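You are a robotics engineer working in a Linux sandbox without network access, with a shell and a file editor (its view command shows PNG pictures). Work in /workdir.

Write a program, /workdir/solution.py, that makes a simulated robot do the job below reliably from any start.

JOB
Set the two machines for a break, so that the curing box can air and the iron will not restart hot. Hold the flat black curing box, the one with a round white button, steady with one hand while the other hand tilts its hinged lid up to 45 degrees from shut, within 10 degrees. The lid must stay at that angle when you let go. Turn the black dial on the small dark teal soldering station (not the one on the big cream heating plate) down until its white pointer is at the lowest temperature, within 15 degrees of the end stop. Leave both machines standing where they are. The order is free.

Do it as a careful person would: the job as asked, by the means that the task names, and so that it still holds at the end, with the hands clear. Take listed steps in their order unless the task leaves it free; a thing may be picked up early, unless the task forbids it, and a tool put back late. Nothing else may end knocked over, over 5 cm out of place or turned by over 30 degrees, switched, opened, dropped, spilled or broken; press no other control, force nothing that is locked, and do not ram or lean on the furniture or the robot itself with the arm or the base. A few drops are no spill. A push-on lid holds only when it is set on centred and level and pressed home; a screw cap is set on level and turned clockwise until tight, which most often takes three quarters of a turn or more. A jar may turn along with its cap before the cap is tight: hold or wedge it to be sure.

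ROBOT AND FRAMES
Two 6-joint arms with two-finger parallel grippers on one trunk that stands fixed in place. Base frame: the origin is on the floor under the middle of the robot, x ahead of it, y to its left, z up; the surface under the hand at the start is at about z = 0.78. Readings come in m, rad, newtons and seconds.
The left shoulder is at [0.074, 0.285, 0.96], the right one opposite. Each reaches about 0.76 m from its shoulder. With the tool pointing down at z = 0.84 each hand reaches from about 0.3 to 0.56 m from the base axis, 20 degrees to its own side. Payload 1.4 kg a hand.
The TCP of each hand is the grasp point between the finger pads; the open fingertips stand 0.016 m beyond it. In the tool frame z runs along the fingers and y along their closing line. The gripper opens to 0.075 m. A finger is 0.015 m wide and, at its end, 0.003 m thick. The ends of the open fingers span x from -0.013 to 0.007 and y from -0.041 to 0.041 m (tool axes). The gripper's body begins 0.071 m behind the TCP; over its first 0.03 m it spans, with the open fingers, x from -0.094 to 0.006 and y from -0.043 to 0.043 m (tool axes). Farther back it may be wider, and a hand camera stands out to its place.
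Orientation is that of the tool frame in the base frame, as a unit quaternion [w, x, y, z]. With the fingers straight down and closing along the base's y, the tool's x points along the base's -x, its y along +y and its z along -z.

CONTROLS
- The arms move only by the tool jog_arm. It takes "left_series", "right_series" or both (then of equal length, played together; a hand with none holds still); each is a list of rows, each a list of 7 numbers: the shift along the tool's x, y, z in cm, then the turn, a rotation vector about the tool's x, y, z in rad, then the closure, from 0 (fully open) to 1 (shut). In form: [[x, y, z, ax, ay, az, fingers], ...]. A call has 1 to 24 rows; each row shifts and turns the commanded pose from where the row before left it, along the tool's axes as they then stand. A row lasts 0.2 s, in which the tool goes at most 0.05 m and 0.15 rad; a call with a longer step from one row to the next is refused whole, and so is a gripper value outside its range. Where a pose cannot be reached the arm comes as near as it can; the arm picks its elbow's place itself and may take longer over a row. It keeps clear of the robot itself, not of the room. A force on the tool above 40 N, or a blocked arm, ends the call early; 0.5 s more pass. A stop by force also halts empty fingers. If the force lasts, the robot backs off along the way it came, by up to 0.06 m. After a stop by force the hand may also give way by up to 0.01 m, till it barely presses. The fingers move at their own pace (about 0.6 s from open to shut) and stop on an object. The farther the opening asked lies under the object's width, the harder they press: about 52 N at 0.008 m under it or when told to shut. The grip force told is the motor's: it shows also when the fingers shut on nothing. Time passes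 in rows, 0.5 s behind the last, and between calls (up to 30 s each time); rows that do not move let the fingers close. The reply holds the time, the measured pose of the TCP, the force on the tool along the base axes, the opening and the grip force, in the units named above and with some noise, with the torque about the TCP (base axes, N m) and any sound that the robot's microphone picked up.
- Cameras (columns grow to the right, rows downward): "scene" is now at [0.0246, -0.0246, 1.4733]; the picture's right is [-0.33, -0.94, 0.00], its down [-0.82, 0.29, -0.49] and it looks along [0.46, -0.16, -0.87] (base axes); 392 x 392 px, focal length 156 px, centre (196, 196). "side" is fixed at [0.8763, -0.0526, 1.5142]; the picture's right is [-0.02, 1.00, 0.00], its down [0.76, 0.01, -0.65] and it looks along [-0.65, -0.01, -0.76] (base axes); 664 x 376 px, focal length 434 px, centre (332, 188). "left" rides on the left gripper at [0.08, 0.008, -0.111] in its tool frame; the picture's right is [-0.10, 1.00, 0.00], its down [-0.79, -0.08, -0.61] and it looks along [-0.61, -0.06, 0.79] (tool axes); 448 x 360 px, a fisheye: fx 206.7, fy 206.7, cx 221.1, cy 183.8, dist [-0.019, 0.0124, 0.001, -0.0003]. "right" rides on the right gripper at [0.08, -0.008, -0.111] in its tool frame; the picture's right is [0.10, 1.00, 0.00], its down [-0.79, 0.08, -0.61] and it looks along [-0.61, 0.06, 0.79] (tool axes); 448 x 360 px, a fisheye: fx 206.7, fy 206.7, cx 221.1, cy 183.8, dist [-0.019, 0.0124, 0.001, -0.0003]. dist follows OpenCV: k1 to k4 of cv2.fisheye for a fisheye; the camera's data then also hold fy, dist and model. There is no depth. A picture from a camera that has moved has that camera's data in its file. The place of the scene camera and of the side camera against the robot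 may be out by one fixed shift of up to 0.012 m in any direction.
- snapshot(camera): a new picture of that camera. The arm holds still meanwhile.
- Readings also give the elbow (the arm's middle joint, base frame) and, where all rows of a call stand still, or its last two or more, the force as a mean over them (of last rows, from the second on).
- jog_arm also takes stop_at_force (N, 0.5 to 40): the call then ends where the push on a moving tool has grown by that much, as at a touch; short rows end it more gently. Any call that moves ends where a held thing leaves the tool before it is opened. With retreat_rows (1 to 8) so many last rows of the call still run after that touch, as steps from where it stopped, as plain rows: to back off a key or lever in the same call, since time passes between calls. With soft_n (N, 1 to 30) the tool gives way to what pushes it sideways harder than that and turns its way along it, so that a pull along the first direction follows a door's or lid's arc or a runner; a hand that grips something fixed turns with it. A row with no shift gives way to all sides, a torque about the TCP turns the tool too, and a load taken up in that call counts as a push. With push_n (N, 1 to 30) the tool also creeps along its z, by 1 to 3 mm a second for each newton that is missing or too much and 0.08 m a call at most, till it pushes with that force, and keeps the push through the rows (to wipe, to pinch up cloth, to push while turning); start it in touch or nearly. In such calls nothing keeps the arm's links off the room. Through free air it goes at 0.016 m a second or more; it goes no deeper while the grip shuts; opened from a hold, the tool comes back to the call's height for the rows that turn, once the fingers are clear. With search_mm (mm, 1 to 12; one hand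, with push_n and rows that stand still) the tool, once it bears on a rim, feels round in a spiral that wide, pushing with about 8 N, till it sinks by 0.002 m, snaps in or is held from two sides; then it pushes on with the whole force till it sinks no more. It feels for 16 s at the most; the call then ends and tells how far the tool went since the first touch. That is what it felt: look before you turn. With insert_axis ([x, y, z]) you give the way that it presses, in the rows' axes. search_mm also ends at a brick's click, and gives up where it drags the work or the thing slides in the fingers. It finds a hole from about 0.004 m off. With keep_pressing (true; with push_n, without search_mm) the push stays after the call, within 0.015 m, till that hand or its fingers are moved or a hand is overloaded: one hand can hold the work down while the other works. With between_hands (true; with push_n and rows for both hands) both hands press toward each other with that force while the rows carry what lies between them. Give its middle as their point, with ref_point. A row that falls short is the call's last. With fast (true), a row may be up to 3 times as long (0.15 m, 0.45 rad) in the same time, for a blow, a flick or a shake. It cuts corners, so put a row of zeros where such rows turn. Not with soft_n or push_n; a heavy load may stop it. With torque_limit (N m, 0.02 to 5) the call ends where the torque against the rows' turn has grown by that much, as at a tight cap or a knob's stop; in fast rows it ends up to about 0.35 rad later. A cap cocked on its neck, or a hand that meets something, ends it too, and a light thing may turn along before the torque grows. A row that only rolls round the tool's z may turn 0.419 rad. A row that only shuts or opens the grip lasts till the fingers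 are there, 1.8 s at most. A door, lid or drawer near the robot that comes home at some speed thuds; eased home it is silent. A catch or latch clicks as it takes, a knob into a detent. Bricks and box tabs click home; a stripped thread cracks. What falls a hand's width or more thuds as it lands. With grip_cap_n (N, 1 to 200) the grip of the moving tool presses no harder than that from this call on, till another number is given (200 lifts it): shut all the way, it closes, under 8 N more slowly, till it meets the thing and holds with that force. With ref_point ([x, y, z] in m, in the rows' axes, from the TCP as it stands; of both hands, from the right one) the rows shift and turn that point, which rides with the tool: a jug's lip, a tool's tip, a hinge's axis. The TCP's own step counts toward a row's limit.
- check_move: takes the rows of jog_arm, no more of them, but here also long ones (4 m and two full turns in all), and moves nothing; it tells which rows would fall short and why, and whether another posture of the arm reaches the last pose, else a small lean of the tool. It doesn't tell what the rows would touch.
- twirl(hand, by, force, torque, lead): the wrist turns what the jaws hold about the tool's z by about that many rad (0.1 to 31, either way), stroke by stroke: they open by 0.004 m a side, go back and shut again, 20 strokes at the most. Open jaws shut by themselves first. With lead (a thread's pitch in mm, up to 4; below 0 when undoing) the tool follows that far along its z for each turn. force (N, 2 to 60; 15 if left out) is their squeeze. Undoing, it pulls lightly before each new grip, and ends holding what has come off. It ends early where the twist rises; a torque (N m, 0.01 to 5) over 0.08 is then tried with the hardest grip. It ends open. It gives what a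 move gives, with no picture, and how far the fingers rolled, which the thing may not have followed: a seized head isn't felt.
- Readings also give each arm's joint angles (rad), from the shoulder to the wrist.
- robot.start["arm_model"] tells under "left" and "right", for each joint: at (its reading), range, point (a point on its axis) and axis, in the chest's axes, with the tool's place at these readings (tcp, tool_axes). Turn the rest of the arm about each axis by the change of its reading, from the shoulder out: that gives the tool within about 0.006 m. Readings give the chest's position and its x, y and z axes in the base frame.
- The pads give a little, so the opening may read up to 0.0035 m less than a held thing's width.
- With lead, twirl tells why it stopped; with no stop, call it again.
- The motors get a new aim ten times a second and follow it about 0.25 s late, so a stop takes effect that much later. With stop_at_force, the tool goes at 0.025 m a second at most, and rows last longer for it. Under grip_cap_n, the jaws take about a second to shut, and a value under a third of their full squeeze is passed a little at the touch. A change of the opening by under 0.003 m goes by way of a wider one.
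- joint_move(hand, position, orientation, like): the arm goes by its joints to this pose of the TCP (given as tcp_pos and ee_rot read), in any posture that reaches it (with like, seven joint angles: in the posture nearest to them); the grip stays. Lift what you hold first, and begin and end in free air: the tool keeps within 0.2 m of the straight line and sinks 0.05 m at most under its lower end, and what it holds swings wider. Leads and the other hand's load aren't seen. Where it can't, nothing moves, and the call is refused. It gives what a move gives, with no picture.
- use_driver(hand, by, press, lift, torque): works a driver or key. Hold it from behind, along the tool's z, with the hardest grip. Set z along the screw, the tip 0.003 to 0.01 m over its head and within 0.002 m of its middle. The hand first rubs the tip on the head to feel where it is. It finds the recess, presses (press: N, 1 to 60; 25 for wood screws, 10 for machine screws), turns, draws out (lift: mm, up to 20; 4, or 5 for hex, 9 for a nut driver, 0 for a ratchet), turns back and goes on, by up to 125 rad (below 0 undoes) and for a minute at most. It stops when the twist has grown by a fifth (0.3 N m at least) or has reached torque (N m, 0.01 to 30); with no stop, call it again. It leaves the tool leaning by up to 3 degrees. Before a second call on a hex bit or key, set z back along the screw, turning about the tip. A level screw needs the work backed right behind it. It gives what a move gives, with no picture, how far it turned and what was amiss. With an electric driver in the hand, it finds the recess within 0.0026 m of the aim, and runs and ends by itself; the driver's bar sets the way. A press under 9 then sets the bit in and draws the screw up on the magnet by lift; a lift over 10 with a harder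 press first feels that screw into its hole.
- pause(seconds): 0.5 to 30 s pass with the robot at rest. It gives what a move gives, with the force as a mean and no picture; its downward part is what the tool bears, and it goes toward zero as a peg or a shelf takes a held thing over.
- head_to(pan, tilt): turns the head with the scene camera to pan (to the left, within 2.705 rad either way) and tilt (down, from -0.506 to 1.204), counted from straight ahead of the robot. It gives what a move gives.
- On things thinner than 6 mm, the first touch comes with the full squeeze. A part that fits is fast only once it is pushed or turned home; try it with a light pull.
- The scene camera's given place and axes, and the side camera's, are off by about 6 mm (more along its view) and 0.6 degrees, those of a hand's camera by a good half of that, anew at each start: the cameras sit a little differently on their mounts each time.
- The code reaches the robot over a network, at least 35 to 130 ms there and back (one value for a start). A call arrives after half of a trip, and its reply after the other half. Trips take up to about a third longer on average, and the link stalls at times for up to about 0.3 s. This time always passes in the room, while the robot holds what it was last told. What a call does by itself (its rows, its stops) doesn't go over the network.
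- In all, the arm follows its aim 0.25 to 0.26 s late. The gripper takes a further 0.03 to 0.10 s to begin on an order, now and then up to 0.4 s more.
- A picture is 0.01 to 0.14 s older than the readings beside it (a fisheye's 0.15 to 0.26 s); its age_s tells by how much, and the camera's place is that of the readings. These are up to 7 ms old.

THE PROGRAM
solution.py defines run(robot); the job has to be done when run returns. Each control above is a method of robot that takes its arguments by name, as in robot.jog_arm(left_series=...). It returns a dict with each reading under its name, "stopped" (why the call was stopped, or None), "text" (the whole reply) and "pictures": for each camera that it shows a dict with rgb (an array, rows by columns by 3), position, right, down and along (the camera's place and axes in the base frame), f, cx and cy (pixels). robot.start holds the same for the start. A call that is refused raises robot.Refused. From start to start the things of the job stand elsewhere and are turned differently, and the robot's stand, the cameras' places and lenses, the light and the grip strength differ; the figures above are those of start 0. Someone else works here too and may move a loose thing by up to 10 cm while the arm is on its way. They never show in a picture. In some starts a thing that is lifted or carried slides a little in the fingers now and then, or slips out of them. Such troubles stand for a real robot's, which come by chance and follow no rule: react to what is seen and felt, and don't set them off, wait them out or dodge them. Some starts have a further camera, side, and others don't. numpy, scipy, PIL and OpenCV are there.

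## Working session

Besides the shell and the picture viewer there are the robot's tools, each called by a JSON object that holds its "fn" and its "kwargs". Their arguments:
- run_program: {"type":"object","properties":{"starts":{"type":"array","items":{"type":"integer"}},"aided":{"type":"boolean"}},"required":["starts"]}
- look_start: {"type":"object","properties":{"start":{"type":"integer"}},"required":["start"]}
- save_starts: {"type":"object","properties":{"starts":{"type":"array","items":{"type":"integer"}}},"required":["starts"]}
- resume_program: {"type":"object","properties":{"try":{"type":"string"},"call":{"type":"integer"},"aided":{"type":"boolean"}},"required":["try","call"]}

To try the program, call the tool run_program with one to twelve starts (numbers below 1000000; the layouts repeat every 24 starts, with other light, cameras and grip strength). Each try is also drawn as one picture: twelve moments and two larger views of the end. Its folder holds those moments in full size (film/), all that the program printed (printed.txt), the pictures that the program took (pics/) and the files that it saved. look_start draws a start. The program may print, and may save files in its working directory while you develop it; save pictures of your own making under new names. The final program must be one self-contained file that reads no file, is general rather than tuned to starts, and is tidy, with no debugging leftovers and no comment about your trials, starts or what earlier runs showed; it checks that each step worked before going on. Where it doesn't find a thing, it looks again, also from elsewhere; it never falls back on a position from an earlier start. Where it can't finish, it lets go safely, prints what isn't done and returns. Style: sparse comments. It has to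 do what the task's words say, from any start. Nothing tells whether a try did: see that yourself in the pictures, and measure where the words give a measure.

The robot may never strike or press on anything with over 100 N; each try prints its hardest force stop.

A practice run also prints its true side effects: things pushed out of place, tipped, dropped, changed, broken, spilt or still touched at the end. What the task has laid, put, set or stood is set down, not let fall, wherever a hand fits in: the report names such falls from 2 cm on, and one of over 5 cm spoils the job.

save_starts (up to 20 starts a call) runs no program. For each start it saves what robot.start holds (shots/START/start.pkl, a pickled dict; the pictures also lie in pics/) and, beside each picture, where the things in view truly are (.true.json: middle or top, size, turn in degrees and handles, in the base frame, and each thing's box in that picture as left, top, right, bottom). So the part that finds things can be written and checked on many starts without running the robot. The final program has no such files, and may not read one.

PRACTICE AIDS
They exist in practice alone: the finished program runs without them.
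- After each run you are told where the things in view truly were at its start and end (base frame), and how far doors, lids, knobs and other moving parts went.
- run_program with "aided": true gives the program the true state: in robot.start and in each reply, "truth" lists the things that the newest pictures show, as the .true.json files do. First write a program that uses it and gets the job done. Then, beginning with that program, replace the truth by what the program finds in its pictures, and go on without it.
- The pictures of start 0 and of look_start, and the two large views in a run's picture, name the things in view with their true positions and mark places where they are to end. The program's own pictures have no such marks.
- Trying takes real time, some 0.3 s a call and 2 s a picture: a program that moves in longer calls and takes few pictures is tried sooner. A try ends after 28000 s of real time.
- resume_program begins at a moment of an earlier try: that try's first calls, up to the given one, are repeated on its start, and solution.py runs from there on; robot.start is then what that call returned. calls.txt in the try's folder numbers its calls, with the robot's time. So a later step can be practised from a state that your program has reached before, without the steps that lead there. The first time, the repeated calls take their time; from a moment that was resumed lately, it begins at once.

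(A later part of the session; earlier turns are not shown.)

{"fn": "run_program", "kwargs": {"starts": [78,79,80,81,82,83,84,86,87,88,89,90]}}

```text
start 78: the program ran to its end; ended at 156 s after 118 calls; force stops 0; side effects: none; picture: runs/027_start78/film.png
truly, at the start (base frame, m): UV curing box middle [0.534, -0.103, 0.799], turned -170.0 degrees; curing box lid middle [0.551, -0.099, 0.819], turned to -0.0 degrees (shut 0.0, open 100.0); temperature dial middle [0.614, 0.033, 0.839], turned to 70.0 degrees (shut 0.0, open 240.0); soldering iron middle [0.321, 0.103, 0.795], turned -101.0 degrees; heating plate dial middle [0.355, -0.415, 0.836], turned to 0.0 degrees (shut 0.0, open 240.0); small black phone middle [0.361, -0.013, 0.784], turned -86.0 degrees; wide rubber offcut middle [0.39, 0.046, 0.785], turned 0.0 degrees; flat file middle [0.412, 0.048, 0.789], turned -83.0 degrees; tin heat shield middle [0.392, 0.123, 0.788], turned -90.0 degrees; tweezers arm middle [0.411, 0.123, 0.793], turned to -0.0 degrees (shut 0.0, open 5.0); curved tweezers middle [0.413, 0.132, 0.792], turned -55.0 degrees; red precision screwdriver middle [0.448, 0.043, 0.793], turned -97.0 degrees; red soldering pad middle [0.372, 0.17, 0.785], turned -92.0 degrees; heating plate switch middle [0.358, -0.482, 0.827], turned to -12.0 degrees (shut -12.0, open 12.0); small lithium cell middle [0.441, 0.119, 0.79], turned -140.0 degrees; blue phone mainboard middle [0.325, 0.22, 0.79], turned -73.0 degrees
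truly, at the end (base frame, m): UV curing box middle [0.534, -0.103, 0.799], turned -170.0 degrees; curing box lid middle [0.554, -0.114, 0.853], turned to 46.8 degrees (shut 0.0, open 100.0); temperature dial middle [0.613, 0.034, 0.839], turned to 5.9 degrees (shut 0.0, open 240.0); blue phone mainboard middle [0.325, 0.22, 0.79], turned -73.0 degrees; scorched rubber block middle [0.409, 0.295, 0.787], turned 0.0 degrees; red soldering pad middle [0.372, 0.17, 0.785], turned -92.0 degrees; long rubber block middle [0.417, 0.325, 0.787], turned 0.0 degrees; heating plate dial middle [0.355, -0.415, 0.836], turned to 0.0 degrees (shut 0.0, open 240.0); silicone work mat middle [0.414, 0.184, 0.784], turned -92.0 degrees; white earbud middle [0.47, 0.219, 0.791], turned -102.0 degrees; charging board middle [0.353, 0.364, 0.781], turned -28.0 degrees; plastic pry stick middle [0.477, 0.193, 0.79], turned -28.0 degrees; tweezers arm middle [0.411, 0.123, 0.793], turned to -0.0 degrees (shut 0.0, open 5.0); tin heat shield middle [0.392, 0.123, 0.788], turned -90.0 degrees; curved tweezers middle [0.413, 0.132, 0.792], turned -55.0 degrees; opened neckband module middle [0.478, 0.166, 0.791], turned -57.0 degrees
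truly, parts that move: curing box lid turns from 0 (shut) to 100 (open) degrees: -0 at the start, -0 to 46.9 on the way, 46.8 at the end; temperature dial turns from 0 (shut) to 240 (open) degrees: 70 at the start, 5.9 to 70 on the way, 5.9 at the end; heating plate dial turns from 0 (shut) to 240 (open) degrees: 0 at the start, 0 to 0 on the way, 0 at the end; tweezers arm turns from 0 (shut) to 5 (open) degrees: -0 at the start, -0 to -0 on the way, -0 at the end; heating plate switch turns from -12 (shut) to 12 (open) degrees: -12 at the start, -12 to -12 on the way, -12 at the end; curing box button slides from 0 (shut) to 2 (open) mm: -0 at the start, -0 to -0 on the way, -0 at the end; soldering station switch turns from -12 (shut) to 12 (open) degrees: -12 at the start, -12 to -12 on the way, -12 at the end; middle mat lid turns from 0 (shut) to 130 (open) degrees: -0 at the start, -0 to -0 on the way, -0 at the end

start 79: the program ran to its end; ended at 145 s after 111 calls; force stops 0; side effects: none; picture: runs/027_start79/film.png
truly, at the start (base frame, m): UV curing box middle [0.489, -0.019, 0.799], turned -106.0 degrees; curing box lid middle [0.493, -0.002, 0.819], turned to -0.0 degrees (shut 0.0, open 100.0); temperature dial middle [0.564, 0.133, 0.839], turned to 70.0 degrees (shut 0.0, open 240.0); small black phone middle [0.311, 0.087, 0.784], turned -86.0 degrees; heating plate dial middle [0.305, -0.315, 0.836], turned to 0.0 degrees (shut 0.0, open 240.0); soldering iron middle [0.271, 0.203, 0.795], turned -101.0 degrees; wide rubber offcut middle [0.34, 0.146, 0.785], turned 0.0 degrees; flat file middle [0.362, 0.148, 0.789], turned -83.0 degrees; curing box button middle [0.454, -0.075, 0.814], slid to -0.0 (shut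 0.0, open 0.002); red precision screwdriver middle [0.398, 0.143, 0.793], turned -97.0 degrees; paper warranty label middle [0.414, 0.074, 0.783], its own corners [[0.396, 0.087, 0.784], [0.414, 0.051, 0.78], [0.432, 0.061, 0.781], [0.413, 0.096, 0.784]], 100% lying open; tin heat shield middle [0.342, 0.223, 0.788], turned -90.0 degrees; tweezers arm middle [0.362, 0.223, 0.793], turned to -0.0 degrees (shut 0.0, open 5.0); curved tweezers middle [0.363, 0.232, 0.792], turned -55.0 degrees; spare part pack middle [0.431, 0.095, 0.782], turned 0.0 degrees; heating plate switch middle [0.308, -0.382, 0.827], turned to -12.0 degrees (shut -12.0, open 12.0)
truly, at the end (base frame, m): UV curing box middle [0.489, -0.019, 0.799], turned -106.0 degrees; curing box lid middle [0.506, -0.006, 0.852], turned to 44.5 degrees (shut 0.0, open 100.0); temperature dial middle [0.565, 0.133, 0.839], turned to 4.0 degrees (shut 0.0, open 240.0); heating plate dial middle [0.305, -0.315, 0.836], turned to 0.0 degrees (shut 0.0, open 240.0); tweezers arm middle [0.362, 0.223, 0.793], turned to -0.0 degrees (shut 0.0, open 5.0); curved tweezers middle [0.363, 0.232, 0.792], turned -55.0 degrees; tin heat shield middle [0.342, 0.223, 0.788], turned -90.0 degrees; small lithium cell middle [0.391, 0.219, 0.79], turned -140.0 degrees; opened neckband module middle [0.428, 0.266, 0.791], turned -57.0 degrees; red soldering pad middle [0.322, 0.27, 0.785], turned -92.0 degrees; heating plate switch middle [0.308, -0.382, 0.827], turned to -12.0 degrees (shut -12.0, open 12.0); screen heating plate middle [0.4, -0.34, 0.806], turned -90.0 degrees; silicone work mat middle [0.365, 0.284, 0.784], turned -92.0 degrees; plastic pry stick middle [0.427, 0.293, 0.79], turned -28.0 degrees; white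 earbud middle [0.42, 0.319, 0.791], turned -102.0 degrees; red precision screwdriver middle [0.398, 0.143, 0.793], turned -97.0 degrees
truly, parts that move: curing box lid turns from 0 (shut) to 100 (open) degrees: -0 at the start, -0 to 44.6 on the way, 44.5 at the end; temperature dial turns from 0 (shut) to 240 (open) degrees: 70 at the start, 4 to 70.2 on the way, 4 at the end; heating plate dial turns from 0 (shut) to 240 (open) degrees: 0 at the start, 0 to 0 on the way, 0 at the end; curing box button slides from 0 (shut) to 2 (open) mm: -0 at the start, -0 to -0 on the way, -0 at the end; tweezers arm turns from 0 (shut) to 5 (open) degrees: -0 at the start, -0 to -0 on the way, -0 at the end; heating plate switch turns from -12 (shut) to 12 (open) degrees: -12 at the start, -12 to -12 on the way, -12 at the end; fan rotor turns from 0 (shut) to 360 (open) degrees: -0 at the start, -0 to -0 on the way, -0 at the end; right mat lid turns from 0 (shut) to 130 (open) degrees: -0 at the start, -0 to -0 on the way, -0 at the end

start 80: the program ran to its end; ended at 155 s after 111 calls; force stops 0; side effects: none; picture: runs/027_start80/film.png
truly, at the start (base frame, m): UV curing box middle [0.544, -0.07, 0.799], turned -98.0 degrees; curing box lid middle [0.545, -0.052, 0.819], turned to -0.0 degrees (shut 0.0, open 100.0); temperature dial middle [0.614, 0.083, 0.839], turned to 70.0 degrees (shut 0.0, open 240.0); soldering iron middle [0.321, 0.153, 0.795], turned -101.0 degrees; small black phone middle [0.361, 0.037, 0.784], turned -86.0 degrees; wide rubber offcut middle [0.39, 0.096, 0.785], turned 0.0 degrees; heating plate dial middle [0.355, -0.365, 0.836], turned to 0.0 degrees (shut 0.0, open 240.0); flat file middle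 [0.412, 0.098, 0.789], turned -83.0 degrees; tin heat shield middle [0.392, 0.173, 0.788], turned -90.0 degrees; tweezers arm middle [0.411, 0.173, 0.793], turned to -0.0 degrees (shut 0.0, open 5.0); red precision screwdriver middle [0.448, 0.093, 0.793], turned -97.0 degrees; curved tweezers middle [0.413, 0.182, 0.792], turned -55.0 degrees; paper warranty label middle [0.462, 0.023, 0.783], its own corners [[0.444, 0.036, 0.784], [0.462, 0.0, 0.78], [0.48, 0.01, 0.781], [0.462, 0.045, 0.784]], 100% lying open; red soldering pad middle [0.372, 0.22, 0.785], turned -92.0 degrees; small lithium cell middle [0.441, 0.169, 0.79], turned -140.0 degrees; curing box button middle [0.517, -0.13, 0.815], slid to -0.0 (shut 0.0, open 0.002)
truly, at the end (base frame, m): UV curing box middle [0.544, -0.07, 0.799], turned -97.0 degrees; curing box lid middle [0.558, -0.054, 0.851], turned to 43.7 degrees (shut 0.0, open 100.0); temperature dial middle [0.614, 0.083, 0.839], turned to 1.2 degrees (shut 0.0, open 240.0); heating plate dial middle [0.355, -0.365, 0.836], turned to 0.0 degrees (shut 0.0, open 240.0); blue phone mainboard middle [0.325, 0.27, 0.79], turned -73.0 degrees; red soldering pad middle [0.372, 0.22, 0.785], turned -92.0 degrees; tweezers arm middle [0.411, 0.173, 0.793], turned to -0.0 degrees (shut 0.0, open 5.0); tin heat shield middle [0.392, 0.173, 0.788], turned -90.0 degrees; silicone work mat middle [0.415, 0.234, 0.784], turned -92.0 degrees; curved tweezers middle [0.413, 0.182, 0.792], turned -55.0 degrees; soldering iron middle [0.321, 0.153, 0.795], turned -101.0 degrees; white earbud middle [0.47, 0.269, 0.791], turned -102.0 degrees; scorched rubber block middle [0.409, 0.345, 0.787], turned 0.0 degrees; opened neckband module middle [0.478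, 0.216, 0.791], turned -57.0 degrees; small lithium cell middle [0.441, 0.169, 0.79], turned -140.0 degrees; plastic pry stick middle [0.477, 0.243, 0.79], turned -28.0 degrees
truly, parts that move: curing box lid turns from 0 (shut) to 100 (open) degrees: -0 at the start, -0 to 43.8 on the way, 43.7 at the end; temperature dial turns from 0 (shut) to 240 (open) degrees: 70 at the start, 1.2 to 70 on the way, 1.2 at the end; heating plate dial turns from 0 (shut) to 240 (open) degrees: 0 at the start, 0 to 0 on the way, 0 at the end; tweezers arm turns from 0 (shut) to 5 (open) degrees: -0 at the start, -0 to -0 on the way, -0 at the end; curing box button slides from 0 (shut) to 2 (open) mm: -0 at the start, -0 to -0 on the way, -0 at the end; left mat lid turns from 0 (shut) to 130 (open) degrees: -0 at the start, -0 to -0 on the way, -0 at the end; soldering station switch turns from -12 (shut) to 12 (open) degrees: -12 at the start, -12 to -12 on the way, -12 at the end; right mat lid turns from 0 (shut) to 130 (open) degrees: -0 at the start, -0 to -0 on the way, -0 at the end

start 81: the program ran to its end; ended at 151 s after 115 calls; force stops 0; side effects: none; picture: runs/027_start81/film.png
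truly, at the start (base frame, m): UV curing box middle [0.483, -0.002, 0.799], turned -171.0 degrees; curing box lid middle [0.5, 0.002, 0.819], turned to -0.0 degrees (shut 0.0, open 100.0); temperature dial middle [0.564, 0.133, 0.839], turned to 70.0 degrees (shut 0.0, open 240.0); soldering iron middle [0.271, 0.203, 0.795], turned -101.0 degrees; wide rubber offcut middle [0.34, 0.146, 0.785], turned 0.0 degrees; flat file middle [0.362, 0.148, 0.789], turned -83.0 degrees; small black phone middle [0.311, 0.087, 0.784], turned -86.0 degrees; tin heat shield middle [0.342, 0.223, 0.788], turned -90.0 degrees; tweezers arm middle [0.362, 0.223, 0.793], turned to -0.0 degrees (shut 0.0, open 5.0); red precision screwdriver middle [0.398, 0.143, 0.793], turned -97.0 degrees; curved tweezers middle [0.363, 0.232, 0.792], turned -55.0 degrees; small lithium cell middle [0.391, 0.219, 0.79], turned -140.0 degrees; heating plate dial middle [0.305, -0.315, 0.836], turned to 0.0 degrees (shut 0.0, open 240.0); red soldering pad middle [0.322, 0.27, 0.785], turned -92.0 degrees; charging port middle [0.414, 0.202, 0.785], turned -124.0 degrees; SIM card holder middle [0.422, 0.193, 0.784], turned -102.0 degrees
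truly, at the end (base frame, m): UV curing box middle [0.483, -0.002, 0.799], turned -171.0 degrees; curing box lid middle [0.502, -0.012, 0.853], turned to 45.9 degrees (shut 0.0, open 100.0); temperature dial middle [0.564, 0.133, 0.839], turned to 0.0 degrees (shut 0.0, open 240.0); heating plate dial middle [0.305, -0.315, 0.836], turned to 0.0 degrees (shut 0.0, open 240.0); tweezers arm middle [0.362, 0.223, 0.793], turned to -0.0 degrees (shut 0.0, open 5.0); curved tweezers middle [0.363, 0.232, 0.792], turned -55.0 degrees; heating plate switch middle [0.308, -0.382, 0.827], turned to -12.0 degrees (shut -12.0, open 12.0); screen heating plate middle [0.4, -0.34, 0.806], turned -90.0 degrees; tin heat shield middle [0.342, 0.223, 0.788], turned -90.0 degrees; small lithium cell middle [0.391, 0.219, 0.79], turned -140.0 degrees; red soldering pad middle [0.322, 0.27, 0.785], turned -92.0 degrees; opened neckband module middle [0.428, 0.266, 0.791], turned -57.0 degrees; silicone work mat middle [0.365, 0.284, 0.784], turned -92.0 degrees; earpiece speaker middle [0.407, 0.306, 0.789], turned -66.0 degrees; plastic pry stick middle [0.427, 0.293, 0.79], turned -28.0 degrees; white earbud middle [0.42, 0.319, 0.791], turned -102.0 degrees
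truly, parts that move: curing box lid turns from 0 (shut) to 100 (open) degrees: -0 at the start, -0 to 46 on the way, 45.9 at the end; temperature dial turns from 0 (shut) to 240 (open) degrees: 70 at the start, -0 to 70 on the way, 0 at the end; tweezers arm turns from 0 (shut) to 5 (open) degrees: -0 at the start, -0 to -0 on the way, -0 at the end; heating plate dial turns from 0 (shut) to 240 (open) degrees: 0 at the start, 0 to 0 on the way, 0 at the end; fan rotor turns from 0 (shut) to 360 (open) degrees: -0 at the start, -0 to -0 on the way, -0 at the end; fume fan switch turns from -12 (shut) to 12 (open) degrees: -12 at the start, -12 to -12 on the way, -12 at the end; right mat lid turns from 0 (shut) to 130 (open) degrees: -0 at the start, -0 to -0 on the way, -0 at the end; middle mat lid turns from 0 (shut) to 130 (open) degrees: -0 at the start, -0 to -0 on the way, -0 at the end

start 82: the program ran to its end; ended at 163 s after 121 calls; force stops 0; side effects: none; picture: runs/027_start82/film.png
truly, at the start (base frame, m): UV curing box middle [0.403, -0.094, 0.795], turned -53.0 degrees; curing box lid middle [0.392, -0.081, 0.815], turned to -0.0 degrees (shut 0.0, open 100.0); temperature dial middle [0.614, 0.083, 0.839], turned to 70.0 degrees (shut 0.0, open 240.0); heating plate dial middle [0.355, -0.365, 0.836], turned to 0.0 degrees (shut 0.0, open 240.0); soldering iron middle [0.321, 0.153, 0.795], turned -101.0 degrees; curing box button middle [0.427, -0.155, 0.811], slid to -0.0 (shut 0.0, open 0.002); small black phone middle [0.361, 0.037, 0.784], turned -86.0 degrees; wide rubber offcut middle [0.39, 0.096, 0.785], turned 0.0 degrees; flat file middle [0.412, 0.098, 0.789], turned -83.0 degrees; heating plate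 switch middle [0.357, -0.432, 0.827], turned to -12.0 degrees (shut -12.0, open 12.0); tin heat shield middle [0.392, 0.173, 0.788], turned -90.0 degrees; tweezers arm middle [0.411, 0.173, 0.793], turned to -0.0 degrees (shut 0.0, open 5.0); red precision screwdriver middle [0.448, 0.093, 0.793], turned -97.0 degrees; curved tweezers middle [0.413, 0.182, 0.792], turned -55.0 degrees; screen heating plate middle [0.45, -0.39, 0.806], turned -90.0 degrees; paper warranty label middle [0.464, 0.024, 0.783], its own corners [[0.446, 0.036, 0.784], [0.464, 0.001, 0.78], [0.482, 0.011, 0.781], [0.463, 0.046, 0.784]], 100% lying open
truly, at the end (base frame, m): UV curing box middle [0.403, -0.094, 0.795], turned -53.0 degrees; curing box lid middle [0.401, -0.074, 0.846], turned to 41.0 degrees (shut 0.0, open 100.0); temperature dial middle [0.613, 0.083, 0.839], turned to 4.7 degrees (shut 0.0, open 240.0); heating plate dial middle [0.355, -0.365, 0.836], turned to 0.0 degrees (shut 0.0, open 240.0); blue phone mainboard middle [0.325, 0.27, 0.79], turned -73.0 degrees; red soldering pad middle [0.372, 0.22, 0.785], turned -92.0 degrees; curing box button middle [0.427, -0.155, 0.811], slid to -0.0 (shut 0.0, open 0.002); silicone work mat middle [0.415, 0.234, 0.784], turned -92.0 degrees; tweezers arm middle [0.411, 0.173, 0.793], turned to -0.0 degrees (shut 0.0, open 5.0); tin heat shield middle [0.392, 0.173, 0.788], turned -90.0 degrees; curved tweezers middle [0.413, 0.182, 0.792], turned -55.0 degrees; scorched rubber block middle [0.409, 0.345, 0.787], turned 0.0 degrees; soldering iron middle [0.321, 0.153, 0.795], turned -101.0 degrees; white earbud middle [0.47, 0.269, 0.791], turned -102.0 degrees; opened neckband module middle [0.478, 0.216, 0.791], turned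 -57.0 degrees; small lithium cell middle [0.441, 0.169, 0.79], turned -140.0 degrees
truly, parts that move: curing box lid turns from 0 (shut) to 100 (open) degrees: -0 at the start, -0 to 41.1 on the way, 41 at the end; temperature dial turns from 0 (shut) to 240 (open) degrees: 70 at the start, 4.7 to 70 on the way, 4.7 at the end; heating plate dial turns from 0 (shut) to 240 (open) degrees: 0 at the start, 0 to 0 on the way, 0 at the end; curing box button slides from 0 (shut) to 2 (open) mm: -0 at the start, -0 to -0 on the way, -0 at the end; heating plate switch turns from -12 (shut) to 12 (open) degrees: -12 at the start, -12 to -12 on the way, -12 at the end; tweezers arm turns from 0 (shut) to 5 (open) degrees: -0 at the start, -0 to -0 on the way, -0 at the end; soldering station switch turns from -12 (shut) to 12 (open) degrees: -12 at the start, -12 to -12 on the way, -12 at the end; right mat lid turns from 0 (shut) to 130 (open) degrees: -0 at the start, -0 to -0 on the way, -0 at the end

start 83: the program ran to its end; ended at 164 s after 128 calls; force stops 0; side effects: none; picture: runs/027_start83/film.png
truly, at the start (base frame, m): UV curing box middle [0.549, -0.069, 0.799], turned -67.0 degrees; curing box lid middle [0.541, -0.053, 0.819], turned to -0.0 degrees (shut 0.0, open 100.0); temperature dial middle [0.614, 0.083, 0.839], turned to 70.0 degrees (shut 0.0, open 240.0); heating plate dial middle [0.355, -0.365, 0.836], turned to 0.0 degrees (shut 0.0, open 240.0); soldering iron middle [0.321, 0.153, 0.795], turned -101.0 degrees; small black phone middle [0.361, 0.037, 0.784], turned -86.0 degrees; wide rubber offcut middle [0.39, 0.096, 0.785], turned 0.0 degrees; heating plate switch middle [0.357, -0.432, 0.827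], turned to -12.0 degrees (shut -12.0, open 12.0); flat file middle [0.412, 0.098, 0.789], turned -83.0 degrees; tin heat shield middle [0.392, 0.173, 0.788], turned -90.0 degrees; tweezers arm middle [0.411, 0.173, 0.793], turned to -0.0 degrees (shut 0.0, open 5.0); curved tweezers middle [0.413, 0.182, 0.792], turned -55.0 degrees; red precision screwdriver middle [0.448, 0.093, 0.793], turned -97.0 degrees; red soldering pad middle [0.372, 0.22, 0.785], turned -92.0 degrees; screen heating plate middle [0.45, -0.39, 0.806], turned -90.0 degrees; small lithium cell middle [0.441, 0.169, 0.79], turned -140.0 degrees
truly, at the end (base frame, m): UV curing box middle [0.55, -0.069, 0.799], turned -68.0 degrees; curing box lid middle [0.555, -0.048, 0.852], turned to 44.9 degrees (shut 0.0, open 100.0); temperature dial middle [0.614, 0.083, 0.839], turned to 2.2 degrees (shut 0.0, open 240.0); heating plate dial middle [0.355, -0.365, 0.836], turned to 0.0 degrees (shut 0.0, open 240.0); blue phone mainboard middle [0.325, 0.27, 0.79], turned -73.0 degrees; red soldering pad middle [0.372, 0.22, 0.785], turned -92.0 degrees; silicone work mat middle [0.415, 0.234, 0.784], turned -92.0 degrees; tweezers arm middle [0.411, 0.173, 0.793], turned to -0.0 degrees (shut 0.0, open 5.0); tin heat shield middle [0.392, 0.173, 0.788], turned -90.0 degrees; curved tweezers middle [0.413, 0.182, 0.792], turned -55.0 degrees; scorched rubber block middle [0.409, 0.345, 0.787], turned 0.0 degrees; soldering iron middle [0.321, 0.153, 0.795], turned -101.0 degrees; white earbud middle [0.47, 0.269, 0.791], turned -102.0 degrees; opened neckband module middle [0.478, 0.216, 0.791], turned -57.0 degrees; small lithium cell middle [0.441, 0.169, 0.79], turned -140.0 degrees; plastic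 pry stick middle [0.477, 0.243, 0.79], turned -28.0 degrees
truly, parts that move: curing box lid turns from 0 (shut) to 100 (open) degrees: -0 at the start, -0 to 45 on the way, 44.9 at the end; temperature dial turns from 0 (shut) to 240 (open) degrees: 70 at the start, 2.2 to 70 on the way, 2.2 at the end; heating plate dial turns from 0 (shut) to 240 (open) degrees: 0 at the start, 0 to 0 on the way, 0 at the end; heating plate switch turns from -12 (shut) to 12 (open) degrees: -12 at the start, -12 to -12 on the way, -12 at the end; tweezers arm turns from 0 (shut) to 5 (open) degrees: -0 at the start, -0 to -0 on the way, -0 at the end; left mat lid turns from 0 (shut) to 130 (open) degrees: -0 at the start, -0 to -0 on the way, -0 at the end; soldering station switch turns from -12 (shut) to 12 (open) degrees: -12 at the start, -12 to -12 on the way, -12 at the end; right mat lid turns from 0 (shut) to 130 (open) degrees: -0 at the start, -0 to -0 on the way, -0 at the end

start 84: the program ran to its end; ended at 180 s after 136 calls; force stops 0; side effects: none; picture: runs/027_start84/film.png
truly, at the start (base frame, m): UV curing box middle [0.544, -0.123, 0.799], turned -93.0 degrees; curing box lid middle [0.544, -0.105, 0.819], turned to -0.0 degrees (shut 0.0, open 100.0); temperature dial middle [0.614, 0.034, 0.839], turned to 70.0 degrees (shut 0.0, open 240.0); soldering iron middle [0.321, 0.103, 0.795], turned -101.0 degrees; small black phone middle [0.361, -0.013, 0.784], turned -86.0 degrees; wide rubber offcut middle [0.39, 0.046, 0.785], turned 0.0 degrees; heating plate dial middle [0.355, -0.415, 0.836], turned to 0.0 degrees (shut 0.0, open 240.0); flat file middle [0.412, 0.048, 0.789], turned -83.0 degrees; tin heat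 shield middle [0.392, 0.123, 0.788], turned -90.0 degrees; tweezers arm middle [0.411, 0.123, 0.793], turned to -0.0 degrees (shut 0.0, open 5.0); curved tweezers middle [0.413, 0.132, 0.792], turned -55.0 degrees; red soldering pad middle [0.372, 0.17, 0.785], turned -92.0 degrees; red precision screwdriver middle [0.448, 0.043, 0.793], turned -97.0 degrees; curing box button middle [0.523, -0.185, 0.815], slid to -0.0 (shut 0.0, open 0.002); small lithium cell middle [0.441, 0.119, 0.79], turned -140.0 degrees; blue phone mainboard middle [0.325, 0.22, 0.79], turned -73.0 degrees
truly, at the end (base frame, m): UV curing box middle [0.545, -0.123, 0.799], turned -94.0 degrees; curing box lid middle [0.56, -0.107, 0.853], turned to 46.9 degrees (shut 0.0, open 100.0); temperature dial middle [0.614, 0.034, 0.839], turned to 1.3 degrees (shut 0.0, open 240.0); heating plate dial middle [0.355, -0.415, 0.836], turned to 0.0 degrees (shut 0.0, open 240.0); blue phone mainboard middle [0.325, 0.22, 0.79], turned -73.0 degrees; scorched rubber block middle [0.409, 0.295, 0.787], turned 0.0 degrees; red soldering pad middle [0.372, 0.17, 0.785], turned -92.0 degrees; long rubber block middle [0.417, 0.325, 0.787], turned 0.0 degrees; silicone work mat middle [0.414, 0.184, 0.784], turned -92.0 degrees; white earbud middle [0.47, 0.219, 0.791], turned -102.0 degrees; tweezers arm middle [0.411, 0.123, 0.793], turned to -0.0 degrees (shut 0.0, open 5.0); plastic pry stick middle [0.477, 0.193, 0.79], turned -28.0 degrees; tin heat shield middle [0.392, 0.123, 0.788], turned -90.0 degrees; curved tweezers middle [0.413, 0.132, 0.792], turned -55.0 degrees; curing box button middle [0.523, -0.185, 0.815], slid to -0.0 (shut 0.0, open 0.002); charging board middle [0.353, 0.364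, 0.781], turned -28.0 degrees
truly, parts that move: curing box lid turns from 0 (shut) to 100 (open) degrees: -0 at the start, -0 to 47 on the way, 46.9 at the end; temperature dial turns from 0 (shut) to 240 (open) degrees: 70 at the start, 1.3 to 70 on the way, 1.3 at the end; heating plate dial turns from 0 (shut) to 240 (open) degrees: 0 at the start, 0 to 0 on the way, 0 at the end; tweezers arm turns from 0 (shut) to 5 (open) degrees: -0 at the start, -0 to -0 on the way, -0 at the end; curing box button slides from 0 (shut) to 2 (open) mm: -0 at the start, -0 to -0 on the way, -0 at the end; soldering station switch turns from -12 (shut) to 12 (open) degrees: -12 at the start, -12 to -12 on the way, -12 at the end; middle mat lid turns from 0 (shut) to 130 (open) degrees: -0 at the start, -0 to -0 on the way, -0 at the end; right mat lid turns from 0 (shut) to 130 (open) degrees: -0 at the start, -0 to -0 on the way, -0 at the end

start 86: the program ran to its end; ended at 144 s after 108 calls; force stops 0; side effects: none; picture: runs/027_start86/film.png
truly, at the start (base frame, m): UV curing box middle [0.516, -0.073, 0.799], turned 4.0 degrees; curing box lid middle [0.499, -0.075, 0.819], turned to -0.0 degrees (shut 0.0, open 100.0); temperature dial middle [0.614, 0.083, 0.839], turned to 70.0 degrees (shut 0.0, open 240.0); soldering iron middle [0.321, 0.153, 0.795], turned -101.0 degrees; small black phone middle [0.361, 0.037, 0.784], turned -86.0 degrees; wide rubber offcut middle [0.39, 0.096, 0.785], turned 0.0 degrees; flat file middle [0.412, 0.098, 0.789], turned -83.0 degrees; tin heat shield middle [0.392, 0.173, 0.788], turned -90.0 degrees; heating plate dial middle [0.355, -0.365, 0.836], turned to 0.0 degrees (shut 0.0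, open 240.0); tweezers arm middle [0.411, 0.173, 0.793], turned to -0.0 degrees (shut 0.0, open 5.0); curved tweezers middle [0.413, 0.182, 0.792], turned -55.0 degrees; red precision screwdriver middle [0.448, 0.093, 0.793], turned -97.0 degrees; red soldering pad middle [0.372, 0.22, 0.785], turned -92.0 degrees; small lithium cell middle [0.441, 0.169, 0.79], turned -140.0 degrees; paper warranty label middle [0.464, 0.023, 0.783], its own corners [[0.446, 0.036, 0.784], [0.465, 0.001, 0.78], [0.482, 0.011, 0.781], [0.463, 0.046, 0.784]], 100% lying open; blue phone mainboard middle [0.325, 0.27, 0.79], turned -73.0 degrees
truly, at the end (base frame, m): UV curing box middle [0.518, -0.074, 0.799], turned 3.0 degrees; curing box lid middle [0.499, -0.064, 0.85], turned to 41.9 degrees (shut 0.0, open 100.0); temperature dial middle [0.614, 0.083, 0.839], turned to 0.0 degrees (shut 0.0, open 240.0); heating plate dial middle [0.355, -0.365, 0.836], turned to 0.0 degrees (shut 0.0, open 240.0); blue phone mainboard middle [0.325, 0.27, 0.79], turned -73.0 degrees; red soldering pad middle [0.372, 0.22, 0.785], turned -92.0 degrees; tweezers arm middle [0.411, 0.173, 0.793], turned to -0.0 degrees (shut 0.0, open 5.0); silicone work mat middle [0.415, 0.234, 0.784], turned -92.0 degrees; tin heat shield middle [0.392, 0.173, 0.788], turned -90.0 degrees; curved tweezers middle [0.413, 0.182, 0.792], turned -55.0 degrees; soldering iron middle [0.321, 0.153, 0.795], turned -101.0 degrees; white earbud middle [0.47, 0.269, 0.791], turned -102.0 degrees; scorched rubber block middle [0.409, 0.345, 0.787], turned 0.0 degrees; heating plate switch middle [0.357, -0.432, 0.827], turned to -12.0 degrees (shut -12.0, open 12.0); opened neckband module middle [0.478, 0.216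, 0.791], turned -57.0 degrees; small lithium cell middle [0.441, 0.169, 0.79], turned -140.0 degrees
truly, parts that move: curing box lid turns from 0 (shut) to 100 (open) degrees: -0 at the start, -0 to 42 on the way, 41.9 at the end; temperature dial turns from 0 (shut) to 240 (open) degrees: 70 at the start, -0 to 70 on the way, 0 at the end; heating plate dial turns from 0 (shut) to 240 (open) degrees: 0 at the start, 0 to 0 on the way, 0 at the end; tweezers arm turns from 0 (shut) to 5 (open) degrees: -0 at the start, -0 to -0 on the way, -0 at the end; left mat lid turns from 0 (shut) to 130 (open) degrees: -0 at the start, -0 to -0 on the way, -0 at the end; middle mat lid turns from 0 (shut) to 130 (open) degrees: -0 at the start, -0 to -0 on the way, -0 at the end; soldering station switch turns from -12 (shut) to 12 (open) degrees: -12 at the start, -12 to -12 on the way, -12 at the end; right mat lid turns from 0 (shut) to 130 (open) degrees: -0 at the start, -0 to -0 on the way, -0 at the end

start 87: the program ran to its end; ended at 161 s after 127 calls; force stops 0; side effects: none; picture: runs/027_start87/film.png
truly, at the start (base frame, m): UV curing box middle [0.363, -0.148, 0.795], turned -21.0 degrees; curing box lid middle [0.346, -0.143, 0.815], turned to -0.0 degrees (shut 0.0, open 100.0); temperature dial middle [0.564, 0.033, 0.839], turned to 70.0 degrees (shut 0.0, open 240.0); heating plate dial middle [0.305, -0.415, 0.836], turned to 0.0 degrees (shut 0.0, open 240.0); soldering iron middle [0.271, 0.103, 0.795], turned -101.0 degrees; small black phone middle [0.311, -0.013, 0.784], turned -86.0 degrees; wide rubber offcut middle [0.34, 0.046, 0.785], turned 0.0 degrees; flat file middle [0.362, 0.048, 0.789], turned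 -83.0 degrees; heating plate switch middle [0.307, -0.482, 0.827], turned to -12.0 degrees (shut -12.0, open 12.0); screen heating plate middle [0.4, -0.44, 0.806], turned -90.0 degrees; red precision screwdriver middle [0.398, 0.043, 0.793], turned -97.0 degrees; tin heat shield middle [0.342, 0.123, 0.788], turned -90.0 degrees; tweezers arm middle [0.361, 0.123, 0.793], turned to -0.0 degrees (shut 0.0, open 5.0); curing box button middle [0.415, -0.187, 0.811], slid to -0.0 (shut 0.0, open 0.002); curved tweezers middle [0.363, 0.132, 0.792], turned -55.0 degrees; paper warranty label middle [0.414, -0.026, 0.783], its own corners [[0.395, -0.014, 0.784], [0.414, -0.049, 0.78], [0.432, -0.039, 0.781], [0.413, -0.004, 0.784]], 100% lying open
truly, at the end (base frame, m): UV curing box middle [0.363, -0.148, 0.795], turned -21.0 degrees; curing box lid middle [0.35, -0.13, 0.848], turned to 44.2 degrees (shut 0.0, open 100.0); temperature dial middle [0.564, 0.033, 0.839], turned to 0.5 degrees (shut 0.0, open 240.0); curing box button middle [0.415, -0.187, 0.811], slid to -0.0 (shut 0.0, open 0.002); scorched rubber block middle [0.359, 0.295, 0.787], turned 0.0 degrees; white earbud middle [0.42, 0.219, 0.791], turned -102.0 degrees; long rubber block middle [0.367, 0.325, 0.787], turned 0.0 degrees; blue phone mainboard middle [0.275, 0.22, 0.79], turned -73.0 degrees; silicone work mat middle [0.364, 0.184, 0.784], turned -92.0 degrees; heating plate dial middle [0.305, -0.415, 0.836], turned to 0.0 degrees (shut 0.0, open 240.0); plastic pry stick middle [0.427, 0.193, 0.79], turned -28.0 degrees; red soldering pad middle [0.322, 0.17, 0.785], turned -92.0 degrees; fan rotor middle [0.535, -0.28, 0.847], turned to -0.0 degrees (shut 0.0, open 360.0); opened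 neckband module middle [0.428, 0.166, 0.791], turned -57.0 degrees; large shield can middle [0.455, 0.259, 0.784], turned -75.0 degrees; square lithium cell middle [0.453, 0.218, 0.785], turned -70.0 degrees
truly, parts that move: curing box lid turns from 0 (shut) to 100 (open) degrees: -0 at the start, -0 to 44.3 on the way, 44.2 at the end; temperature dial turns from 0 (shut) to 240 (open) degrees: 70 at the start, 0.5 to 70 on the way, 0.5 at the end; heating plate dial turns from 0 (shut) to 240 (open) degrees: 0 at the start, 0 to 0 on the way, 0 at the end; heating plate switch turns from -12 (shut) to 12 (open) degrees: -12 at the start, -12 to -12 on the way, -12 at the end; tweezers arm turns from 0 (shut) to 5 (open) degrees: -0 at the start, -0 to -0 on the way, -0 at the end; curing box button slides from 0 (shut) to 2 (open) mm: -0 at the start, -0 to -0 on the way, -0 at the end; left mat lid turns from 0 (shut) to 130 (open) degrees: -0 at the start, -0 to -0 on the way, -0 at the end; fan rotor turns from 0 (shut) to 360 (open) degrees: -0 at the start, -0 to -0 on the way, -0 at the end

start 88: the program ran to its end; ended at 144 s after 116 calls; force stops 0; side effects: none; picture: runs/027_start88/film.png
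truly, at the start (base frame, m): UV curing box middle [0.491, -0.019, 0.799], turned -104.0 degrees; curing box lid middle [0.494, -0.001, 0.819], turned to -0.0 degrees (shut 0.0, open 100.0); temperature dial middle [0.564, 0.133, 0.839], turned to 70.0 degrees (shut 0.0, open 240.0); small black phone middle [0.311, 0.087, 0.784], turned -86.0 degrees; heating plate dial middle [0.305, -0.315, 0.836], turned to 0.0 degrees (shut 0.0, open 240.0); soldering iron middle [0.271, 0.203, 0.795], turned -101.0 degrees; wide rubber offcut middle [0.34, 0.146, 0.785], turned 0.0 degrees; flat file middle [0.362, 0.148, 0.789], turned -83.0 degrees; red precision screwdriver middle [0.398, 0.143, 0.793], turned -97.0 degrees; paper warranty label middle [0.413, 0.068, 0.783], its own corners [[0.395, 0.081, 0.784], [0.414, 0.046, 0.78], [0.432, 0.055, 0.781], [0.413, 0.09, 0.784]], 100% lying open; tin heat shield middle [0.342, 0.223, 0.788], turned -90.0 degrees; tweezers arm middle [0.362, 0.223, 0.793], turned to -0.0 degrees (shut 0.0, open 5.0); curing box button middle [0.459, -0.075, 0.815], slid to -0.0 (shut 0.0, open 0.002); curved tweezers middle [0.363, 0.232, 0.792], turned -55.0 degrees; spare part pack middle [0.431, 0.095, 0.782], turned 0.0 degrees; heating plate switch middle [0.308, -0.382, 0.827], turned to -12.0 degrees (shut -12.0, open 12.0)
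truly, at the end (base frame, m): UV curing box middle [0.492, -0.018, 0.799], turned -104.0 degrees; curing box lid middle [0.508, -0.004, 0.851], turned to 44.0 degrees (shut 0.0, open 100.0); temperature dial middle [0.564, 0.133, 0.839], turned to 8.0 degrees (shut 0.0, open 240.0); heating plate dial middle [0.305, -0.315, 0.836], turned to 0.0 degrees (shut 0.0, open 240.0); tweezers arm middle [0.362, 0.223, 0.793], turned to -0.0 degrees (shut 0.0, open 5.0); curved tweezers middle [0.363, 0.232, 0.792], turned -55.0 degrees; tin heat shield middle [0.342, 0.223, 0.788], turned -90.0 degrees; small lithium cell middle [0.391, 0.219, 0.79], turned -140.0 degrees; red soldering pad middle [0.322, 0.27, 0.785], turned -92.0 degrees; opened neckband module middle [0.428, 0.266, 0.791], turned -57.0 degrees; silicone work mat middle [0.365, 0.284, 0.784], turned -92.0 degrees; heating plate switch middle [0.308, -0.382, 0.827], turned to -12.0 degrees (shut -12.0, open 12.0); screen heating plate middle [0.4, -0.34, 0.806], turned -90.0 degrees; plastic pry stick middle [0.427, 0.293, 0.79], turned -28.0 degrees; white earbud middle [0.42, 0.319, 0.791], turned -102.0 degrees; charging port middle [0.414, 0.202, 0.785], turned -124.0 degrees
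truly, parts that move: curing box lid turns from 0 (shut) to 100 (open) degrees: -0 at the start, -0 to 44.1 on the way, 44 at the end; temperature dial turns from 0 (shut) to 240 (open) degrees: 70 at the start, 8 to 70 on the way, 8 at the end; heating plate dial turns from 0 (shut) to 240 (open) degrees: 0 at the start, 0 to 0 on the way, 0 at the end; tweezers arm turns from 0 (shut) to 5 (open) degrees: -0 at the start, -0 to -0 on the way, -0 at the end; curing box button slides from 0 (shut) to 2 (open) mm: -0 at the start, -0 to -0 on the way, -0 at the end; heating plate switch turns from -12 (shut) to 12 (open) degrees: -12 at the start, -12 to -12 on the way, -12 at the end; fan rotor turns from 0 (shut) to 360 (open) degrees: -0 at the start, -0 to -0 on the way, -0 at the end; right mat lid turns from 0 (shut) to 130 (open) degrees: -0 at the start, -0 to -0 on the way, -0 at the end

start 89: the program ran to its end; ended at 147 s after 109 calls; force stops 0; side effects: none; picture: runs/027_start89/film.png
truly, at the start (base frame, m): UV curing box middle [0.541, -0.118, 0.799], turned -115.0 degrees; curing box lid middle [0.547, -0.102, 0.819], turned to -0.0 degrees (shut 0.0, open 100.0); temperature dial middle [0.614, 0.033, 0.839], turned to 70.0 degrees (shut 0.0, open 240.0); soldering iron middle [0.321, 0.103, 0.795], turned -101.0 degrees; small black phone middle [0.361, -0.013, 0.784], turned -86.0 degrees; wide rubber offcut middle [0.39, 0.046, 0.785], turned 0.0 degrees; tin heat shield middle [0.392, 0.123, 0.788], turned -90.0 degrees; flat file middle [0.412, 0.048, 0.789], turned -83.0 degrees; tweezers arm middle [0.411, 0.123, 0.793], turned to -0.0 degrees (shut 0.0, open 5.0); red soldering pad middle [0.372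, 0.17, 0.785], turned -92.0 degrees; curved tweezers middle [0.413, 0.132, 0.792], turned -55.0 degrees; blue phone mainboard middle [0.325, 0.22, 0.79], turned -73.0 degrees; key flex strip middle [0.408, 0.153, 0.788], turned -42.0 degrees; red precision screwdriver middle [0.448, 0.043, 0.793], turned -97.0 degrees; curing box button middle [0.498, -0.167, 0.815], slid to -0.0 (shut 0.0, open 0.002); small lithium cell middle [0.441, 0.119, 0.79], turned -140.0 degrees
truly, at the end (base frame, m): UV curing box middle [0.541, -0.118, 0.799], turned -115.0 degrees; curing box lid middle [0.561, -0.108, 0.853], turned to 46.3 degrees (shut 0.0, open 100.0); temperature dial middle [0.614, 0.033, 0.839], turned to -0.0 degrees (shut 0.0, open 240.0); blue phone mainboard middle [0.325, 0.22, 0.79], turned -73.0 degrees; heating plate dial middle [0.355, -0.415, 0.836], turned to 0.0 degrees (shut 0.0, open 240.0); scorched rubber block middle [0.409, 0.295, 0.787], turned 0.0 degrees; red soldering pad middle [0.372, 0.17, 0.785], turned -92.0 degrees; long rubber block middle [0.417, 0.325, 0.787], turned 0.0 degrees; silicone work mat middle [0.414, 0.184, 0.784], turned -92.0 degrees; earpiece speaker middle [0.457, 0.206, 0.789], turned -66.0 degrees; key flex strip middle [0.408, 0.153, 0.788], turned -42.0 degrees; white earbud middle [0.47, 0.219, 0.791], turned -102.0 degrees; curing box button middle [0.499, -0.168, 0.814], slid to -0.0 (shut 0.0, open 0.002); earbud cell middle [0.475, 0.254, 0.785], turned -101.0 degrees; taped sensor middle [0.475, 0.242, 0.785], turned -94.0 degrees; charging board middle [0.353, 0.364, 0.781], turned -28.0 degrees
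truly, parts that move: curing box lid turns from 0 (shut) to 100 (open) degrees: -0 at the start, -0 to 46.4 on the way, 46.3 at the end; temperature dial turns from 0 (shut) to 240 (open) degrees: 70 at the start, -0 to 70 on the way, -0 at the end; tweezers arm turns from 0 (shut) to 5 (open) degrees: -0 at the start, -0 to -0 on the way, -0 at the end; curing box button slides from 0 (shut) to 2 (open) mm: -0 at the start, -0 to -0 on the way, -0 at the end; heating plate dial turns from 0 (shut) to 240 (open) degrees: 0 at the start, 0 to 0 on the way, 0 at the end; soldering station switch turns from -12 (shut) to 12 (open) degrees: -12 at the start, -12 to -12 on the way, -12 at the end; right mat lid turns from 0 (shut) to 130 (open) degrees: -0 at the start, -0 to -0 on the way, -0 at the end; middle mat lid turns from 0 (shut) to 130 (open) degrees: -0 at the start, -0 to -0 on the way, -0 at the end

start 90: the program ran to its end; ended at 155 s after 114 calls; force stops 0; side effects: none; picture: runs/027_start90/film.png
truly, at the start (base frame, m): UV curing box middle [0.46, -0.039, 0.799], turned -8.0 degrees; curing box lid middle [0.442, -0.037, 0.819], turned to -0.0 degrees (shut 0.0, open 100.0); temperature dial middle [0.564, 0.133, 0.839], turned to 70.0 degrees (shut 0.0, open 240.0); heating plate dial middle [0.305, -0.315, 0.836], turned to 0.0 degrees (shut 0.0, open 240.0); soldering iron middle [0.271, 0.203, 0.795], turned -101.0 degrees; small black phone middle [0.311, 0.087, 0.784], turned -86.0 degrees; wide rubber offcut middle [0.34, 0.146, 0.785], turned 0.0 degrees; flat file middle [0.362, 0.148, 0.789], turned -83.0 degrees; tin heat shield middle [0.342, 0.223, 0.788], turned -90.0 degrees; red precision screwdriver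 middle [0.398, 0.143, 0.793], turned -97.0 degrees; tweezers arm middle [0.362, 0.223, 0.793], turned to -0.0 degrees (shut 0.0, open 5.0); fan rotor middle [0.535, -0.18, 0.847], turned to -0.0 degrees (shut 0.0, open 360.0); curved tweezers middle [0.363, 0.232, 0.792], turned -55.0 degrees; fume fan switch middle [0.496, -0.215, 0.796], turned to -12.0 degrees (shut -12.0, open 12.0); paper warranty label middle [0.41, 0.073, 0.783], its own corners [[0.392, 0.085, 0.783], [0.412, 0.051, 0.78], [0.429, 0.061, 0.782], [0.409, 0.095, 0.784]], 100% lying open; fume fan middle [0.52, -0.18, 0.842], turned -90.0 degrees
truly, at the end (base frame, m): UV curing box middle [0.46, -0.038, 0.799], turned -8.0 degrees; curing box lid middle [0.444, -0.023, 0.852], turned to 44.6 degrees (shut 0.0, open 100.0); temperature dial middle [0.565, 0.134, 0.839], turned to 0.5 degrees (shut 0.0, open 240.0); heating plate dial middle [0.305, -0.315, 0.836], turned to 0.0 degrees (shut 0.0, open 240.0); tweezers arm middle [0.362, 0.223, 0.793], turned to -0.0 degrees (shut 0.0, open 5.0); curved tweezers middle [0.363, 0.232, 0.792], turned -55.0 degrees; heating plate switch middle [0.308, -0.382, 0.827], turned to -12.0 degrees (shut -12.0, open 12.0); screen heating plate middle [0.4, -0.34, 0.806], turned -90.0 degrees; tin heat shield middle [0.342, 0.223, 0.788], turned -90.0 degrees; small lithium cell middle [0.391, 0.219, 0.79], turned -140.0 degrees; red soldering pad middle [0.322, 0.27, 0.785], turned -92.0 degrees; opened neckband module middle [0.428, 0.266, 0.791], turned -57.0 degrees; silicone work mat middle [0.365, 0.284, 0.784], turned -92.0 degrees; plastic pry stick middle [0.427, 0.293, 0.79], turned -28.0 degrees; white earbud middle [0.42, 0.319, 0.791],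 turned -102.0 degrees; red precision screwdriver middle [0.398, 0.143, 0.793], turned -97.0 degrees
truly, parts that move: curing box lid turns from 0 (shut) to 100 (open) degrees: -0 at the start, -0 to 44.7 on the way, 44.6 at the end; temperature dial turns from 0 (shut) to 240 (open) degrees: 70 at the start, 0.5 to 70 on the way, 0.5 at the end; heating plate dial turns from 0 (shut) to 240 (open) degrees: 0 at the start, 0 to 0 on the way, 0 at the end; tweezers arm turns from 0 (shut) to 5 (open) degrees: -0 at the start, -0 to -0 on the way, -0 at the end; fan rotor turns from 0 (shut) to 360 (open) degrees: -0 at the start, -0 to -0 on the way, -0 at the end; fume fan switch turns from -12 (shut) to 12 (open) degrees: -12 at the start, -12 to -12 on the way, -12 at the end; right mat lid turns from 0 (shut) to 130 (open) degrees: -0 at the start, -0 to -0 on the way, -0 at the end; middle mat lid turns from 0 (shut) to 130 (open) degrees: -0 at the start, -0 to -0 on the way, -0 at the end
```

View /workdir/runs/027_start90/film.png

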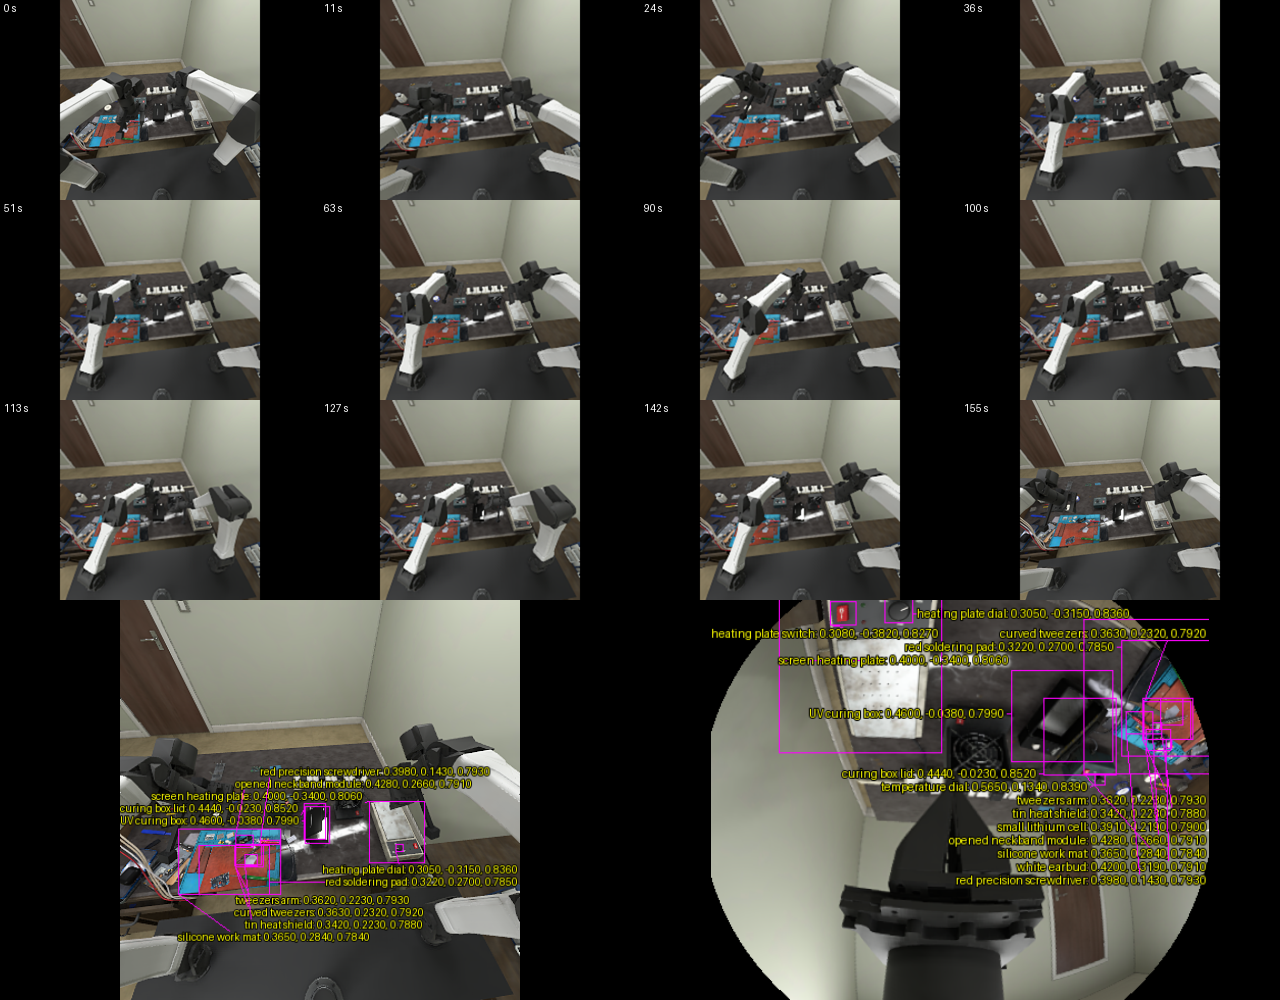

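```bash
cd /workdir; ls runs | grep -E 'start(45|69|85|37|61|36)$'; ls runs/025_start69 runs/025_start69/pics | head -80; ls shots | tr '\n' ' '
```

```text
009_start37
009_start45
010_start45
011_start45
012_start45
014_start36
014_start85
015_start36
016_start85
017_start85
018_start45
018_start85
019_start45
025_start69
runs/025_start69:
calls.txt
film
film.png
pics
printed.txt
solution.py

runs/025_start69/pics:
000_left.json
000_left.png
000_right.json
000_right.png
000_scene.json
000_scene.png
000_side.json
000_side.png
004_left.json
004_left.png
008_left.json
008_left.png
011_right.json
011_right.png
015_right.json
015_right.png
018_left.json
018_left.png
020_right.json
020_right.png
031_left.json
031_left.png
036_left.json
036_left.png
039_left.json
039_left.png
043_left.json
043_left.png
058_left.json
058_left.png
066_right.json
066_right.png
074_right.json
074_right.png
077_right.json
077_right.png
081_right.json
081_right.png
088_left.json
088_left.png
091_left.json
091_left.png
095_left.json
095_left.png
098_left.json
098_left.png
102_left.json
102_left.png
105_left.json
105_left.png
109_left.json
109_left.png
112_left.json
112_left.png
115_left.json
115_left.png
132_right.json
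132_right.png
0 1 10 11 12 13 14 15 16 17 18 19 2 20 21 22 23 3 4 5 6 7 8 9 
```

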